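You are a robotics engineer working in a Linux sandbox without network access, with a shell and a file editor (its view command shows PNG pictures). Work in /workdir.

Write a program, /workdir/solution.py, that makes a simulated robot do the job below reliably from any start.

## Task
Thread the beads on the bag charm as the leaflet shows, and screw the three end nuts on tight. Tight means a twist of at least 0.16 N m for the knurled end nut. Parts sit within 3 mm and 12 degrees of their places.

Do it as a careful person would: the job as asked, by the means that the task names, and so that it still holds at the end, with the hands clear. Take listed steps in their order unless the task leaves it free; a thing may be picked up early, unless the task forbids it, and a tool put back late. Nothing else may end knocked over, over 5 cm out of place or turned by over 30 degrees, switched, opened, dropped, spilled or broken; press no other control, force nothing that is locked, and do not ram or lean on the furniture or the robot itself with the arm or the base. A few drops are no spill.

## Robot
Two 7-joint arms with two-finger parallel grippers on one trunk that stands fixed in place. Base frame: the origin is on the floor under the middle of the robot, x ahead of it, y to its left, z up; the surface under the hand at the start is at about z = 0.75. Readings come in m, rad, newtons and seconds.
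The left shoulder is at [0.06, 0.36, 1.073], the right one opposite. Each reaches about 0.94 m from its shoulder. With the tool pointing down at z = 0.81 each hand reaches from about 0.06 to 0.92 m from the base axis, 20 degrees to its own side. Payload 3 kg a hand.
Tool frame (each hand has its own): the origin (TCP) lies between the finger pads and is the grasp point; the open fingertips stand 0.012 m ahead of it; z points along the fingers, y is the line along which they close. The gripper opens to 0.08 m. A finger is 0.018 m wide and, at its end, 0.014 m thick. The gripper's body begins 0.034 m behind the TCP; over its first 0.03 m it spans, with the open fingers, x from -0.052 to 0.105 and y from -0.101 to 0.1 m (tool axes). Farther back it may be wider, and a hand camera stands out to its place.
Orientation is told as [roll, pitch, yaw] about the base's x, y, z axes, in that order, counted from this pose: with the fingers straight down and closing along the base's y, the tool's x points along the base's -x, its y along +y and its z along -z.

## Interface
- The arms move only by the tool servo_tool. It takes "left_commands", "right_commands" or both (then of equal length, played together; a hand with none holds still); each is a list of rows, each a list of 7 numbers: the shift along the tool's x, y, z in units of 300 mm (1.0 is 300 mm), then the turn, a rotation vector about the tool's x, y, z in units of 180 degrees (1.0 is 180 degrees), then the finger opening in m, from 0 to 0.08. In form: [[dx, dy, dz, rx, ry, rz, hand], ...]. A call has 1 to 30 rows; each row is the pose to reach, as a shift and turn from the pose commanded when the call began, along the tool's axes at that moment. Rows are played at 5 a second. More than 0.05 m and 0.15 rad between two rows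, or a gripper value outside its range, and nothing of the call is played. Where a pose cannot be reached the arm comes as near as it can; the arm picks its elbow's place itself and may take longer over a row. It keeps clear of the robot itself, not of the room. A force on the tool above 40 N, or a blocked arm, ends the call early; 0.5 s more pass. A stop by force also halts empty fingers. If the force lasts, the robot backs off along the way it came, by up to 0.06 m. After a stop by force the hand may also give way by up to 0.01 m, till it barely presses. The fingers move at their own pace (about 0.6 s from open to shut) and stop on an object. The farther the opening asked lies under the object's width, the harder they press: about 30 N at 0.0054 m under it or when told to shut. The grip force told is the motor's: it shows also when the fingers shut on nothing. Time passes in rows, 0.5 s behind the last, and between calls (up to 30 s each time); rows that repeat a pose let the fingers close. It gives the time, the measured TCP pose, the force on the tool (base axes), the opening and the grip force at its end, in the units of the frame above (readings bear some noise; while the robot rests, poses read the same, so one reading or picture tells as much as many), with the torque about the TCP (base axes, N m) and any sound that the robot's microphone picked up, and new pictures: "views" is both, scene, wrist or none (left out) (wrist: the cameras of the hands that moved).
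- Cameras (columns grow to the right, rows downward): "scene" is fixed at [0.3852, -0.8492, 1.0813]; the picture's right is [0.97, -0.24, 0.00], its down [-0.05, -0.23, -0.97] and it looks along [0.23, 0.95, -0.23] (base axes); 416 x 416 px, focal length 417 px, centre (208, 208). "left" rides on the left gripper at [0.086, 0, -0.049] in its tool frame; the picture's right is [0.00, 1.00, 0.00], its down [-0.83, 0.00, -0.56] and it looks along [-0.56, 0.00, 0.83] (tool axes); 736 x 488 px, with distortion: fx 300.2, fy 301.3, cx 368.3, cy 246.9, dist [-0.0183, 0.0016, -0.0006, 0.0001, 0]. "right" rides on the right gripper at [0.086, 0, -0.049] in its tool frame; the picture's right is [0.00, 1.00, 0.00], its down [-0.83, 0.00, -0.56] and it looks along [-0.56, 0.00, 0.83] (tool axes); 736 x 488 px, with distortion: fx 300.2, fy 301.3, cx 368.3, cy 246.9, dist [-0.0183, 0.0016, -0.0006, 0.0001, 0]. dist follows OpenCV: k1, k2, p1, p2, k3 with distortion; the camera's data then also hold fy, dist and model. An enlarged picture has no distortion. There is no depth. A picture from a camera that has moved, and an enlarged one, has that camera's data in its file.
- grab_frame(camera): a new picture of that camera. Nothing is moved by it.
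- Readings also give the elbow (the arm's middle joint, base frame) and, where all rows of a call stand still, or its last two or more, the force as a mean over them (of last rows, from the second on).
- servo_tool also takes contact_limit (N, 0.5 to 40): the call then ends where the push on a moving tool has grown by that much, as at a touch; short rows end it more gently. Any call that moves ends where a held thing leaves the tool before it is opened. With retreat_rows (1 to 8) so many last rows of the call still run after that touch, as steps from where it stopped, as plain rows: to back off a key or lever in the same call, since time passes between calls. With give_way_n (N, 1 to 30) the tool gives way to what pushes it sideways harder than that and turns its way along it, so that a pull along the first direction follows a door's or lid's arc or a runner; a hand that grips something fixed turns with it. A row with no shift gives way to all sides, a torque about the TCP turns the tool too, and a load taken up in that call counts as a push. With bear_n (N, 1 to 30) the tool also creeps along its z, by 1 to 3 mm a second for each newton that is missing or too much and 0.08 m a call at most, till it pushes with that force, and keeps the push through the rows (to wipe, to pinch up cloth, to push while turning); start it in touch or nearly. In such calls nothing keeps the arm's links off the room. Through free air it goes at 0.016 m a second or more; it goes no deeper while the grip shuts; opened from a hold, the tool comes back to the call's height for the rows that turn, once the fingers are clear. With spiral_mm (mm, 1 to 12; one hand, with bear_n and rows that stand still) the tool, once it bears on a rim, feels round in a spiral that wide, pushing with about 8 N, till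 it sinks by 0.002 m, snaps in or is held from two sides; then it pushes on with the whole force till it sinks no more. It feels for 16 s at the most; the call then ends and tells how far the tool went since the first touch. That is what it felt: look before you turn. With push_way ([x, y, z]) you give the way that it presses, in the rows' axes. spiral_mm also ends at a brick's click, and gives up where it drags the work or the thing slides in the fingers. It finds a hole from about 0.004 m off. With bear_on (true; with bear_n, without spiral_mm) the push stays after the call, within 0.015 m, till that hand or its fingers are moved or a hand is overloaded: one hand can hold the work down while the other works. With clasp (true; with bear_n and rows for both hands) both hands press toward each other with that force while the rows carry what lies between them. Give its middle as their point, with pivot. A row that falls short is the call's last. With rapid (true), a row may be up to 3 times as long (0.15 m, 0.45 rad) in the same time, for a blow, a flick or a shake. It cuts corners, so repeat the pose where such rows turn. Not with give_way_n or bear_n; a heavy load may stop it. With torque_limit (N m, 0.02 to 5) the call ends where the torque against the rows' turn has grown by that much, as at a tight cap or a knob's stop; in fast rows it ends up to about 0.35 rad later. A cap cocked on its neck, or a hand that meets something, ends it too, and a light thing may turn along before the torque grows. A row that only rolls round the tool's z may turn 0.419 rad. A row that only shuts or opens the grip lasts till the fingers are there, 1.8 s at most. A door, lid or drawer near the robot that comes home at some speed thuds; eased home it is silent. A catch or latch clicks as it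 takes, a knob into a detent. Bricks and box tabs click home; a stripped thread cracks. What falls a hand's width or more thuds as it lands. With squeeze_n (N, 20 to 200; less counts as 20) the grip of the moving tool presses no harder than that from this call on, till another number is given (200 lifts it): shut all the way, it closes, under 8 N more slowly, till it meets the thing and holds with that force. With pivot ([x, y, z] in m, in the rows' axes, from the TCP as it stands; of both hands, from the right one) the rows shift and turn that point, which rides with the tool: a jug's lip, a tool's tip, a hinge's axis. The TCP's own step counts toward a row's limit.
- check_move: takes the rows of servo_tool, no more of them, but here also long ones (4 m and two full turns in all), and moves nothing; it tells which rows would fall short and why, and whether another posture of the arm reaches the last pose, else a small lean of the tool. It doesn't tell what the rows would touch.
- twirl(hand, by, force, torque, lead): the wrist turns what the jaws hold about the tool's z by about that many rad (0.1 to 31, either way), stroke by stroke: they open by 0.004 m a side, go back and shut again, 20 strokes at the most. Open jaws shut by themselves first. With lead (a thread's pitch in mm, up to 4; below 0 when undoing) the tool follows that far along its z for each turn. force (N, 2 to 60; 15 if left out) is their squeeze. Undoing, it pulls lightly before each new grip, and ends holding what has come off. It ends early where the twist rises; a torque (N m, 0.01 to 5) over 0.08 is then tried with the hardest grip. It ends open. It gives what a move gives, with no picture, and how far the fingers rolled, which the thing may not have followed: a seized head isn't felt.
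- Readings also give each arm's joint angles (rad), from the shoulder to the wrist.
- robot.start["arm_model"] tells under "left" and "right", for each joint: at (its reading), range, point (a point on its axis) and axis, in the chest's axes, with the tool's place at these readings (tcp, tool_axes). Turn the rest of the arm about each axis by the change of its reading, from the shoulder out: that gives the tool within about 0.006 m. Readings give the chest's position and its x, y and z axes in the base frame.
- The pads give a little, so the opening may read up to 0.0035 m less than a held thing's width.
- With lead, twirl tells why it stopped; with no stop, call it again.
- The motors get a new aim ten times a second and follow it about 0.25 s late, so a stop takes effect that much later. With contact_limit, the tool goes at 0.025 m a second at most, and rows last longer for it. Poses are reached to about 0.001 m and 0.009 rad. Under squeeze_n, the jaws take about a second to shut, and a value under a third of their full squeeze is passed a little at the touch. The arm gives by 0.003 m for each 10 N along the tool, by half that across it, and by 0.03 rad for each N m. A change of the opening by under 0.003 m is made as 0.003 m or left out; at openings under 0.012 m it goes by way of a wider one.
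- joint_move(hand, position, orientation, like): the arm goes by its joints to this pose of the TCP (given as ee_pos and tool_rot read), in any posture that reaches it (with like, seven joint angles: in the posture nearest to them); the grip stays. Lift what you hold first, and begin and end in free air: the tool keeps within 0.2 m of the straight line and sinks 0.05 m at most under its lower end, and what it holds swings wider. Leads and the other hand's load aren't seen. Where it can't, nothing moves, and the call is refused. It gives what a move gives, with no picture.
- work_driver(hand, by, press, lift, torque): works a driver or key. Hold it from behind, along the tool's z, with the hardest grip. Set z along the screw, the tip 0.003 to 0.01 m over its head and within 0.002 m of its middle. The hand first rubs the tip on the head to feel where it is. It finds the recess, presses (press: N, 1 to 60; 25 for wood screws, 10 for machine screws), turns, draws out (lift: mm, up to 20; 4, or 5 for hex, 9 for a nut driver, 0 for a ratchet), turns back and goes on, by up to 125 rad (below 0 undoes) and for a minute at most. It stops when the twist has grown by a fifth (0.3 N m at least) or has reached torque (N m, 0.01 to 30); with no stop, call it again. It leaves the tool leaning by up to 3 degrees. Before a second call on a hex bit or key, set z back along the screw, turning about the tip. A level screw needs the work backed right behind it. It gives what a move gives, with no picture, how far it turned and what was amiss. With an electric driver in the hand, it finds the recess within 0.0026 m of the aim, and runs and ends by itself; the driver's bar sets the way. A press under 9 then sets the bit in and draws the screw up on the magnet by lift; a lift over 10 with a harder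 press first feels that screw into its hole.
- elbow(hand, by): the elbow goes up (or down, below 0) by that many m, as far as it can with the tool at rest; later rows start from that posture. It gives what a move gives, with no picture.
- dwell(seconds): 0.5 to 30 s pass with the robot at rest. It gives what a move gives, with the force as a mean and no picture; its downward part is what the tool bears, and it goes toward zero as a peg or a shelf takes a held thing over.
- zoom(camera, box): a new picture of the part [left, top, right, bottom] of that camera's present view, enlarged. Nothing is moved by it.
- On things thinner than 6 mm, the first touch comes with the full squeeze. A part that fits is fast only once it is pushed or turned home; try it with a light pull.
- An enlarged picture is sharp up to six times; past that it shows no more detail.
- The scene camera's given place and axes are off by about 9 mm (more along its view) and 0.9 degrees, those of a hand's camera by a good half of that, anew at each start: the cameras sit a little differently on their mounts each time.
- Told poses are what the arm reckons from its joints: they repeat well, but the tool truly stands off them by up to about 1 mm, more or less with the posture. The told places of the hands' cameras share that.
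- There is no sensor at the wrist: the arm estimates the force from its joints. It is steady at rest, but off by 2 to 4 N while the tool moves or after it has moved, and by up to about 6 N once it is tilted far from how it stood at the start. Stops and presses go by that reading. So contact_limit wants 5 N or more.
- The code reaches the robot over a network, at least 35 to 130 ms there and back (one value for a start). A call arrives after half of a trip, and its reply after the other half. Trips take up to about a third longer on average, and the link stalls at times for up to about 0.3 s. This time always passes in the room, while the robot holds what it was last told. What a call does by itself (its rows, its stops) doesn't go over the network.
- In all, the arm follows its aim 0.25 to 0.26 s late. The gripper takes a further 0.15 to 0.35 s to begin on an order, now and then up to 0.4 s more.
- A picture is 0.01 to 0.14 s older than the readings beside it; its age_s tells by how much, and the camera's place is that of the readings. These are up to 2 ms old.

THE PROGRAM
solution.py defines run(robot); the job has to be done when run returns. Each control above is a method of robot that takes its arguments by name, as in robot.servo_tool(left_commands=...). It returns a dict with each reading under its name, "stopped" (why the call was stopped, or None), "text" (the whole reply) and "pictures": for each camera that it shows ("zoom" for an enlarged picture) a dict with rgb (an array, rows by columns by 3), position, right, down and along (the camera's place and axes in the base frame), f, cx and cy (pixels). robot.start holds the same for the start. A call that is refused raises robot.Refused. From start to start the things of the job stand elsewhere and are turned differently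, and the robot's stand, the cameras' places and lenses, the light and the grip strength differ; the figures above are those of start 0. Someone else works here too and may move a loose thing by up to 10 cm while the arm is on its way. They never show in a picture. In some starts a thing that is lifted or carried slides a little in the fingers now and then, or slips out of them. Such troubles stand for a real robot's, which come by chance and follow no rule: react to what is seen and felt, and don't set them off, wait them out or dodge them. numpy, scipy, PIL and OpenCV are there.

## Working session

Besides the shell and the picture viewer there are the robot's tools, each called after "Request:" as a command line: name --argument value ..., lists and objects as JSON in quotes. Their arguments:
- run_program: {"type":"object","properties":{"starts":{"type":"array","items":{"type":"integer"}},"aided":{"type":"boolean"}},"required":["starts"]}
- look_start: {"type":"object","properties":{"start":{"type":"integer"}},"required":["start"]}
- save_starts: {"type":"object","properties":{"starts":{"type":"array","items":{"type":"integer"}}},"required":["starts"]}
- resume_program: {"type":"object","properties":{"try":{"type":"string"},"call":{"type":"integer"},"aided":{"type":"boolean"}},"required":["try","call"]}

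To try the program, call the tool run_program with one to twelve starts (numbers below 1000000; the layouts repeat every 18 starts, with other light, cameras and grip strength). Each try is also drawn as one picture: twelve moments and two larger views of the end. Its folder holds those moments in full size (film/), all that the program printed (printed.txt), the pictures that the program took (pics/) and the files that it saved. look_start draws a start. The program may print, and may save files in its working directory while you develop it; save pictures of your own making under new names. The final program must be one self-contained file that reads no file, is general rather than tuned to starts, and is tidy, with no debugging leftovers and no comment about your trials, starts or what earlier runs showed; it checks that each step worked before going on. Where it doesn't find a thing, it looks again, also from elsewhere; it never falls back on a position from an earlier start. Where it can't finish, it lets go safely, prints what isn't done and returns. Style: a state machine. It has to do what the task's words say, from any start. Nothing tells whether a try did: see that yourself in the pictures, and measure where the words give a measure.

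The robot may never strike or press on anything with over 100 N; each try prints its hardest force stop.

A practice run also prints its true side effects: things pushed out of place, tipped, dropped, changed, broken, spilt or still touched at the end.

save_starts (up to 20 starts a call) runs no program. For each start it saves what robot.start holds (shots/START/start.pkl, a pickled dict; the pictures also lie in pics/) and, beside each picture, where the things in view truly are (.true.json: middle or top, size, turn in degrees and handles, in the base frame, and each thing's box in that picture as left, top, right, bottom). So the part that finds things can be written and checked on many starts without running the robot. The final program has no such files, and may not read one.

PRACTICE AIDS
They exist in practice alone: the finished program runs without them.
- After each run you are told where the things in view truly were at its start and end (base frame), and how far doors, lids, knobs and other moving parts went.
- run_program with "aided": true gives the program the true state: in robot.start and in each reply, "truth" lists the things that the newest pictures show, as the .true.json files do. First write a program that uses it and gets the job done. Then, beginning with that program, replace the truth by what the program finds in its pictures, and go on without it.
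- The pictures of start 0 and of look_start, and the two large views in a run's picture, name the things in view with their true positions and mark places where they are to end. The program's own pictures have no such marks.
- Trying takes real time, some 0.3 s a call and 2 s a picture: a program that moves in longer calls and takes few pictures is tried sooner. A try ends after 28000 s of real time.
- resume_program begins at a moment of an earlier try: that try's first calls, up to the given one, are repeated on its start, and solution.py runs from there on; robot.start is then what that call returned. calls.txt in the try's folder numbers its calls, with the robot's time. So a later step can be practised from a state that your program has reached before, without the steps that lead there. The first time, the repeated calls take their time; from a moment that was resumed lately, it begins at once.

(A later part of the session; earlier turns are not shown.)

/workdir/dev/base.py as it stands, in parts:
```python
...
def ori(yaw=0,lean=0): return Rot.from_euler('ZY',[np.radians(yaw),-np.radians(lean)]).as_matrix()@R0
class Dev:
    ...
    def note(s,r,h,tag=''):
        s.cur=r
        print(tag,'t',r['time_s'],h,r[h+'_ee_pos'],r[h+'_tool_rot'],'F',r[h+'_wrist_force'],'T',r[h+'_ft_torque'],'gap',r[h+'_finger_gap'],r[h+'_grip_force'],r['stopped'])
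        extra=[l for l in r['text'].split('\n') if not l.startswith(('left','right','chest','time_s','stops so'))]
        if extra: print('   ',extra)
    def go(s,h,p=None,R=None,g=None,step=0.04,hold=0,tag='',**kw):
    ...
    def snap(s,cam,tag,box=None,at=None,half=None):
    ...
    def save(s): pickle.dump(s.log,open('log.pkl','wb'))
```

```bash
cd /workdir; cat dev/base.py > solution.py; cat >> solution.py <<'E'
import time
def run(robot):
    d=Dev(robot); h='right'
    def tr():
        d.snap(h,'twirled',box=[293,310,443,410])
        print('   ',[(t['centre'],t['yaw'],t['foot_top_z']) for t in d.log[-1].get('truth',[]) if ('nut' in t['name'] or 'bar' in t['name']) and t['centre'][2]>0.8], round(time.time()-t0))
    t0=time.time()
    def roll(a,g,dz=0,step=0.41,**kw):
        n=int(abs(a)/step)+1
        rows=[[0,0,0,0,0,0,g]]+[[0,0,dz*(i+1)/n/0.3,0,0,a*(i+1)/n/np.pi,g] for i in range(n)]
        r=robot.servo_tool(**{h+'_commands':rows},**kw); d.note(r,h,f'roll {a:.2f}'); print('     q',r[h+'_joint angles']); return r
    tr()
    for k in range(9):
        q7=d.cur[h+'_joint angles'][6]
        a=q7+3.35 if False else None
        txt=[l for l in d.cur['text'].split('\n') if 'allow' in l]; print(txt)
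        a=4.2 if k==0 else 5.0
        r=roll(a,0.0,dz=0.0006*a/6.283+(0.0005 if k==0 else 0),torque_limit=0.12,squeeze_n=20); tr()
        if r['stopped']: break
        roll(-5.0,0.019)
    for by,tq in ((2,0.16),(2,0.2),(2,0.25),(2,0.3),(2,0.4),(2,0.5),(2,0.7)):
        r=robot.twirl(hand=h,by=by,force=50,torque=tq); d.note(r,h,f'twirl {by} {tq}'); tr()
    d.save()
E
```

```text
(no output)
```

Request:
resume_program --try "006_start12" --call 49 --aided true

```text
start 12: the program ran to its end; ended at 207 s after 23 calls; force stops 0; side effects: none; picture: runs/009_start12/film.png
truly, at the start (base frame, m): barrel bead middle [0.686, 0.104, 0.767], turned -47.0 degrees; barrel bead middle [0.654, -0.205, 0.768], turned 29.0 degrees; barrel bead middle [0.541, 0.086, 0.769], turned -98.0 degrees; barrel bead middle [0.608, -0.221, 0.768], turned 18.0 degrees; barrel bead middle [0.676, 0.151, 0.767], turned 66.0 degrees; barrel bead middle [0.757, -0.134, 0.769], turned 151.0 degrees; barrel bead middle [0.739, 0.264, 0.769], turned -27.0 degrees; barrel bead middle [0.733, -0.246, 0.767], turned 88.0 degrees; barrel bead middle [0.773, 0.216, 0.768], turned -36.0 degrees; barrel bead middle [0.537, -0.062, 0.769], turned -93.0 degrees; knurled end nut middle [0.583, 0.047, 0.769], turned 77.0 degrees; knurled end nut middle [0.58, 0.0, 0.769], turned -90.0 degrees; knurled end nut middle [0.579, -0.083, 0.769], turned 26.0 degrees; charm bar middle [0.66, 0.0, 0.817], turned -90.0 degrees; charm work board middle [0.65, 0.0, 0.779], turned -90.0 degrees; pink t-shirt middle [0.625, -0.538, 0.776], its own corners (two of the hem, then the upper outer ends) [[0.57, -0.561, 0.756], [0.596, -0.514, 0.752], [0.634, -0.571, 0.751], [0.624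, -0.392, 0.757]], the middle of its top edge [0.665, -0.5, 0.752], 20% lying open
truly, at the end (base frame, m): barrel bead middle [0.686, 0.104, 0.767], turned -47.0 degrees; barrel bead middle [0.654, -0.205, 0.768], turned 29.0 degrees; barrel bead middle [0.541, 0.086, 0.769], turned -98.0 degrees; barrel bead middle [0.608, -0.221, 0.768], turned 18.0 degrees; barrel bead middle [0.676, 0.151, 0.767], turned 66.0 degrees; barrel bead middle [0.757, -0.134, 0.769], turned 151.0 degrees; barrel bead middle [0.739, 0.264, 0.769], turned -27.0 degrees; barrel bead middle [0.733, -0.246, 0.767], turned 88.0 degrees; barrel bead middle [0.773, 0.216, 0.768], turned -36.0 degrees; barrel bead middle [0.537, -0.062, 0.769], turned -93.0 degrees; knurled end nut middle [0.583, 0.047, 0.769], turned 77.0 degrees; knurled end nut middle [0.58, 0.0, 0.769], turned -90.0 degrees; knurled end nut middle [0.66, 0.001, 0.871], turned 164.0 degrees; charm bar middle [0.66, 0.001, 0.817], turned -90.0 degrees; charm work board middle [0.65, 0.0, 0.779], turned -90.0 degrees; bag charm leaflet middle [0.931, -0.022, 0.883], turned -89.0 degrees
[4.887, -0.698]"]
roll 5.00 t 71.1 right [0.6597, 0.0004, 0.8797] [-0.004, -0.003, 0.974] F [-0.6, -0.4, 0.6] T [-0.03, 0.01, -0.01] gap 0.0143 16.7 stopped in row 8 (right hand): the torque grew by the amount asked; the commanded pose is now the measured one
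    ['stopped in row 8 (right hand): the torque grew by the amount asked; the commanded pose is now the measured one']
     q [1.426, 1.356, -1.398, 1.497, 1.344, 1.412, -1.011]
    [([0.659, -0.001, 0.873], -118.0, [0.865, 0.88]), ([0.66, 0.0, 0.818], -90.0, [0.766, 0.87])] 71
twirl 2 0.16 t 78.7 right [0.6599, -0.0001, 0.8798] [0.005, -0.004, -1.028] F [-0.5, 0.2, 0.3] T [-0.23, 0.02, -0.01] gap 0.024 0.1 None
    ['fingers rolled: 2.007', 'strokes: 2']
    [([0.66, 0.0, 0.872], 128.0, [0.865, 0.879]), ([0.66, 0.0, 0.817], -90.0, [0.766, 0.869])] 104
twirl 2 0.2 t 101.4 right [0.6593, 0.0004, 0.8795] [0.009, 0.002, -0.914] F [0.2, -0.1, 0.8] T [-0.14, 0.22, 0.07] gap 0.0234 0.1 None
    ['fingers rolled: 2.007', 'strokes: 3']
    [([0.66, 0.0, 0.872], 13.0, [0.865, 0.879]), ([0.66, 0.0, 0.817], -90.0, [0.766, 0.869])] 177
twirl 2 0.25 t 123.9 right [0.6603, -0.0006, 0.8794] [0.007, -0.007, -0.798] F [-0.5, -0.4, 1.1] T [0.04, 0.15, -0.04] gap 0.0228 0.1 None
    ['fingers rolled: 2.007', 'strokes: 3']
    [([0.66, 0.0, 0.871], -102.0, [0.864, 0.879]), ([0.66, 0.0, 0.817], -90.0, [0.766, 0.869])] 231
twirl 2 0.3 t 146.7 right [0.66, -0.0007, 0.8793] [0.009, -0.005, -0.686] F [-1.4, -0.7, -0.1] T [0.1, 0.01, -0.05] gap 0.023 0.1 None
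    ['fingers rolled: 2.007', 'strokes: 3']
    [([0.66, 0.0, 0.871], 146.0, [0.864, 0.878]), ([0.66, 0.0, 0.817], -90.0, [0.766, 0.869])] 277
twirl 2 0.4 t 169.4 right [0.6603, -0.0001, 0.8788] [0.011, -0.008, -0.571] F [0.0, -1.3, -0.6] T [0.1, 0.1, -0.02] gap 0.0234 0.1 None
    ['fingers rolled: 2.007', 'strokes: 3']
    [([0.66, 0.001, 0.871], 32.0, [0.864, 0.878]), ([0.66, 0.001, 0.817], -90.0, [0.766, 0.869])] 336
twirl 2 0.5 t 184.5 right [0.6599, -0.0004, 0.8789] [0.008, 0.007, -1.52] F [-0.6, -0.1, 0.9] T [-0.07, 0.02, 0.03] gap 0.022 0.1 None
    ['fingers rolled: 2.007', 'strokes: 2']
    [([0.66, 0.0, 0.871], -82.0, [0.864, 0.878]), ([0.66, 0.0, 0.817], -90.0, [0.766, 0.869])] 378
twirl 2 0.7 t 206.5 right [0.6605, -0.0011, 0.8783] [0.007, 0.002, -1.419] F [-0.5, -1.0, 0.4] T [0.1, 0.11, -0.01] gap 0.0234 0.1 None
    ['fingers rolled: 2.007', 'strokes: 2']
    [([0.66, 0.001, 0.871], 164.0, [0.863, 0.878]), ([0.66, 0.001, 0.817], -90.0, [0.766, 0.869])] 437
```

```bash
cd /workdir; cut -c1-250 runs/009*/printed.txt
```

```text
    [([0.66, 0.0, 0.873], 22.0, [0.866, 0.88]), ([0.66, 0.0, 0.817], -90.0, [0.766, 0.869])] 1
["right joints allow a turn about the tool's z of: [1.92, -4.712]"]
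roll 4.20 t 55.4 right [0.6597, 0.0008, 0.8811] [0.0, 0.0, -2.119] F [0.3, -2.4, 0.5] T [-0.08, 0.03, 0.1] gap 0.0136 18.6 None
     q [1.436, 1.529, -1.566, 1.487, 1.529, 1.569, 2.07]
    [([0.659, 0.001, 0.874], -99.0, [0.866, 0.881]), ([0.66, 0.001, 0.818], -90.0, [0.766, 0.87])] 19
roll -5.00 t 59.2 right [0.6594, 0.0005, 0.8805] [0.0, 0.002, 2.883] F [0.7, -0.5, -0.4] T [-0.16, 0.12, 0.0] gap 0.0186 0.2 None
     q [1.388, 1.213, -1.255, 1.503, 1.176, 1.299, -2.885]
["right joints allow a turn about the tool's z of: [4.887, -1.745]"]
roll 5.00 t 64.2 right [0.659, 0.0002, 0.8799] [0.004, 0.003, -2.128] F [-0.6, -3.3, 3.5] T [0.2, 0.01, 0.03] gap 0.0136 17.0 None
     q [1.44, 1.508, -1.541, 1.494, 1.508, 1.543, 2.075]
    [([0.659, 0.001, 0.872], -10.0, [0.865, 0.88]), ([0.66, 0.001, 0.817], -90.0, [0.766, 0.869])] 50
roll -5.00 t 67.9 right [0.6601, -0.0004, 0.8792] [0.0, 0.0, 2.88] F [-0.1, -1.9, -0.3] T [0.08, 0.21, 0.02] gap 0.0186 0.0 None
     q [1.405, 1.283, -1.323, 1.496, 1.257, 1.354, -2.901]
["right joints allow a turn about the tool's z of: [4.887, -0.698]"]
roll 5.00 t 71.1 right [0.6597, 0.0004, 0.8797] [-0.004, -0.003, 0.974] F [-0.6, -0.4, 0.6] T [-0.03, 0.01, -0.01] gap 0.0143 16.7 stopped in row 8 (right hand): the torque grew by the amount asked; the commanded pose is now the measured one
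    ['stopped in row 8 (right hand): the torque grew by the amount asked; the commanded pose is now the measured one']
     q [1.426, 1.356, -1.398, 1.497, 1.344, 1.412, -1.011]
    [([0.659, -0.001, 0.873], -118.0, [0.865, 0.88]), ([0.66, 0.0, 0.818], -90.0, [0.766, 0.87])] 71
twirl 2 0.16 t 78.7 right [0.6599, -0.0001, 0.8798] [0.005, -0.004, -1.028] F [-0.5, 0.2, 0.3] T [-0.23, 0.02, -0.01] gap 0.024 0.1 None
    ['fingers rolled: 2.007', 'strokes: 2']
    [([0.66, 0.0, 0.872], 128.0, [0.865, 0.879]), ([0.66, 0.0, 0.817], -90.0, [0.766, 0.869])] 104
twirl 2 0.2 t 101.4 right [0.6593, 0.0004, 0.8795] [0.009, 0.002, -0.914] F [0.2, -0.1, 0.8] T [-0.14, 0.22, 0.07] gap 0.0234 0.1 None
    ['fingers rolled: 2.007', 'strokes: 3']
    [([0.66, 0.0, 0.872], 13.0, [0.865, 0.879]), ([0.66, 0.0, 0.817], -90.0, [0.766, 0.869])] 177
twirl 2 0.25 t 123.9 right [0.6603, -0.0006, 0.8794] [0.007, -0.007, -0.798] F [-0.5, -0.4, 1.1] T [0.04, 0.15, -0.04] gap 0.0228 0.1 None
    ['fingers rolled: 2.007', 'strokes: 3']
    [([0.66, 0.0, 0.871], -102.0, [0.864, 0.879]), ([0.66, 0.0, 0.817], -90.0, [0.766, 0.869])] 231
twirl 2 0.3 t 146.7 right [0.66, -0.0007, 0.8793] [0.009, -0.005, -0.686] F [-1.4, -0.7, -0.1] T [0.1, 0.01, -0.05] gap 0.023 0.1 None
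    ['fingers rolled: 2.007', 'strokes: 3']
    [([0.66, 0.0, 0.871], 146.0, [0.864, 0.878]), ([0.66, 0.0, 0.817], -90.0, [0.766, 0.869])] 277
twirl 2 0.4 t 169.4 right [0.6603, -0.0001, 0.8788] [0.011, -0.008, -0.571] F [0.0, -1.3, -0.6] T [0.1, 0.1, -0.02] gap 0.0234 0.1 None
    ['fingers rolled: 2.007', 'strokes: 3']
    [([0.66, 0.001, 0.871], 32.0, [0.864, 0.878]), ([0.66, 0.001, 0.817], -90.0, [0.766, 0.869])] 336
twirl 2 0.5 t 184.5 right [0.6599, -0.0004, 0.8789] [0.008, 0.007, -1.52] F [-0.6, -0.1, 0.9] T [-0.07, 0.02, 0.03] gap 0.022 0.1 None
    ['fingers rolled: 2.007', 'strokes: 2']
    [([0.66, 0.0, 0.871], -82.0, [0.864, 0.878]), ([0.66, 0.0, 0.817], -90.0, [0.766, 0.869])] 378
twirl 2 0.7 t 206.5 right [0.6605, -0.0011, 0.8783] [0.007, 0.002, -1.419] F [-0.5, -1.0, 0.4] T [0.1, 0.11, -0.01] gap 0.0234 0.1 None
    ['fingers rolled: 2.007', 'strokes: 2']
    [([0.66, 0.001, 0.871], 164.0, [0.863, 0.878]), ([0.66, 0.001, 0.817], -90.0, [0.766, 0.869])] 437
```

```bash
cd /workdir; cat dev/base.py > solution.py; cat >> solution.py <<'E'
import time
def run(robot):
    d=Dev(robot); t0=time.time()
    S={'left':1,'right':-1}
    def both(tp,g=0.08):
        rows={}; n=0; dd={}
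        for h in S:
            p0,Ra=d.cmd[h]; p,R=tp[h]; dv=Ra.T@(np.array(p)-p0); w=Rot.from_matrix(Ra.T@R).as_rotvec()
            n=max(n,int(max(np.linalg.norm(dv)/0.03,np.linalg.norm(w)/0.09))+2); dd[h]=dv,w; d.cmd[h]=(np.array(p,float),R)
        u=(1-np.cos(np.pi*np.arange(1,n+1)/n))/2
        r=robot.servo_tool(**{h+'_commands':[[float(v) for v in list(dd[h][0]*x/0.3)+list(dd[h][1]*x/np.pi)+[g]] for x in u] for h in S})
        for h in S: d.note(r,h)
        print('real',round(time.time()-t0))
    both({h:([0.42,0.27*s,0.97],ori(0,-22)) for h,s in S.items()})
    for h in S: d.snap(h,'fing',box=[188,248,548,488])
    print('real',round(time.time()-t0))
    both({h:([0.56,0.18*s,1.08],ori(0,0)) for h,s in S.items()})
    T={}
    for h in S:
        d.snap(h,'A')
        for t in d.log[-1]['truth']: T[t['name'],tuple(t['centre'])]=t
    bar=[np.array(k[1]) for k in T if k[0]=='charm bar'][0]
    for h,s in S.items():
        d.snap(h,'Az',at=[bar[0]-0.03,bar[1]+s*0.15,0.76],half=184)
    both({h:([bar[0]-0.03,bar[1]+0.16*s,1.0],ori(0,0)) for h,s in S.items()})
    for h,s in S.items():
        d.snap(h,'B'); d.snap(h,'Bz',at=[bar[0]+0.04,bar[1]+s*0.15,0.76],half=200)
    for h,s in S.items():
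        if abs(bar[1]-0.36*s)>0.40 and bar[0]>0.72: continue
        o='left' if h=='right' else 'right'
        d.go(o,[0.5,-0.36*s,1.05],ori(0,0))
        R=ori(-50*s,0); tip=bar+[0,0,0.052]; fw=-R[:,0]
        for a,z in ((0.0,0.03),(0.035,0.03)):
            d.go(h,tip+a*fw+[0,0,z],R,g=0.02,step=0.03,hold=1); d.snap(h,'pins',at=tip-[0,0,0.012],half=150); d.snap(h,'tip',at=tip-[0,0,0.003],half=61)
        d.go(h,tip+[0,0,0.06],R)
        parts=[t for k,t in T.items() if ('bead' in k[0] or 'nut' in k[0]) and 'tub' not in k[0] and (k[1][1]-bar[1])*s>0.0 and np.hypot(k[1][0]-0.06,k[1][1]-0.36*s)<0.76 and np.hypot(*(np.array(k[1])-bar)[:2])>0.15]
        parts.sort(key=lambda t:(-t['tilt']%180,t['centre'][2]))
        parts.sort(key=lambda t:t['centre'][2]-0.1*(t['tilt']==90))
        for t in parts[:2]:
            q=np.array(t['centre']); R=ori(0,0)
            d.go(h,[q[0]+0.02,q[1],0.92],R,g=0.03)
            for off in ([0.025,0,0.065],[-0.005,0,0.035]):
                d.go(h,q+off,R,step=0.03,hold=1); d.snap(h,'part',at=q,half=61)
            d.go(h,[q[0],q[1],0.92],R)
    print('real',round(time.time()-t0))
    d.save()
E
```

```text
(no output)
```

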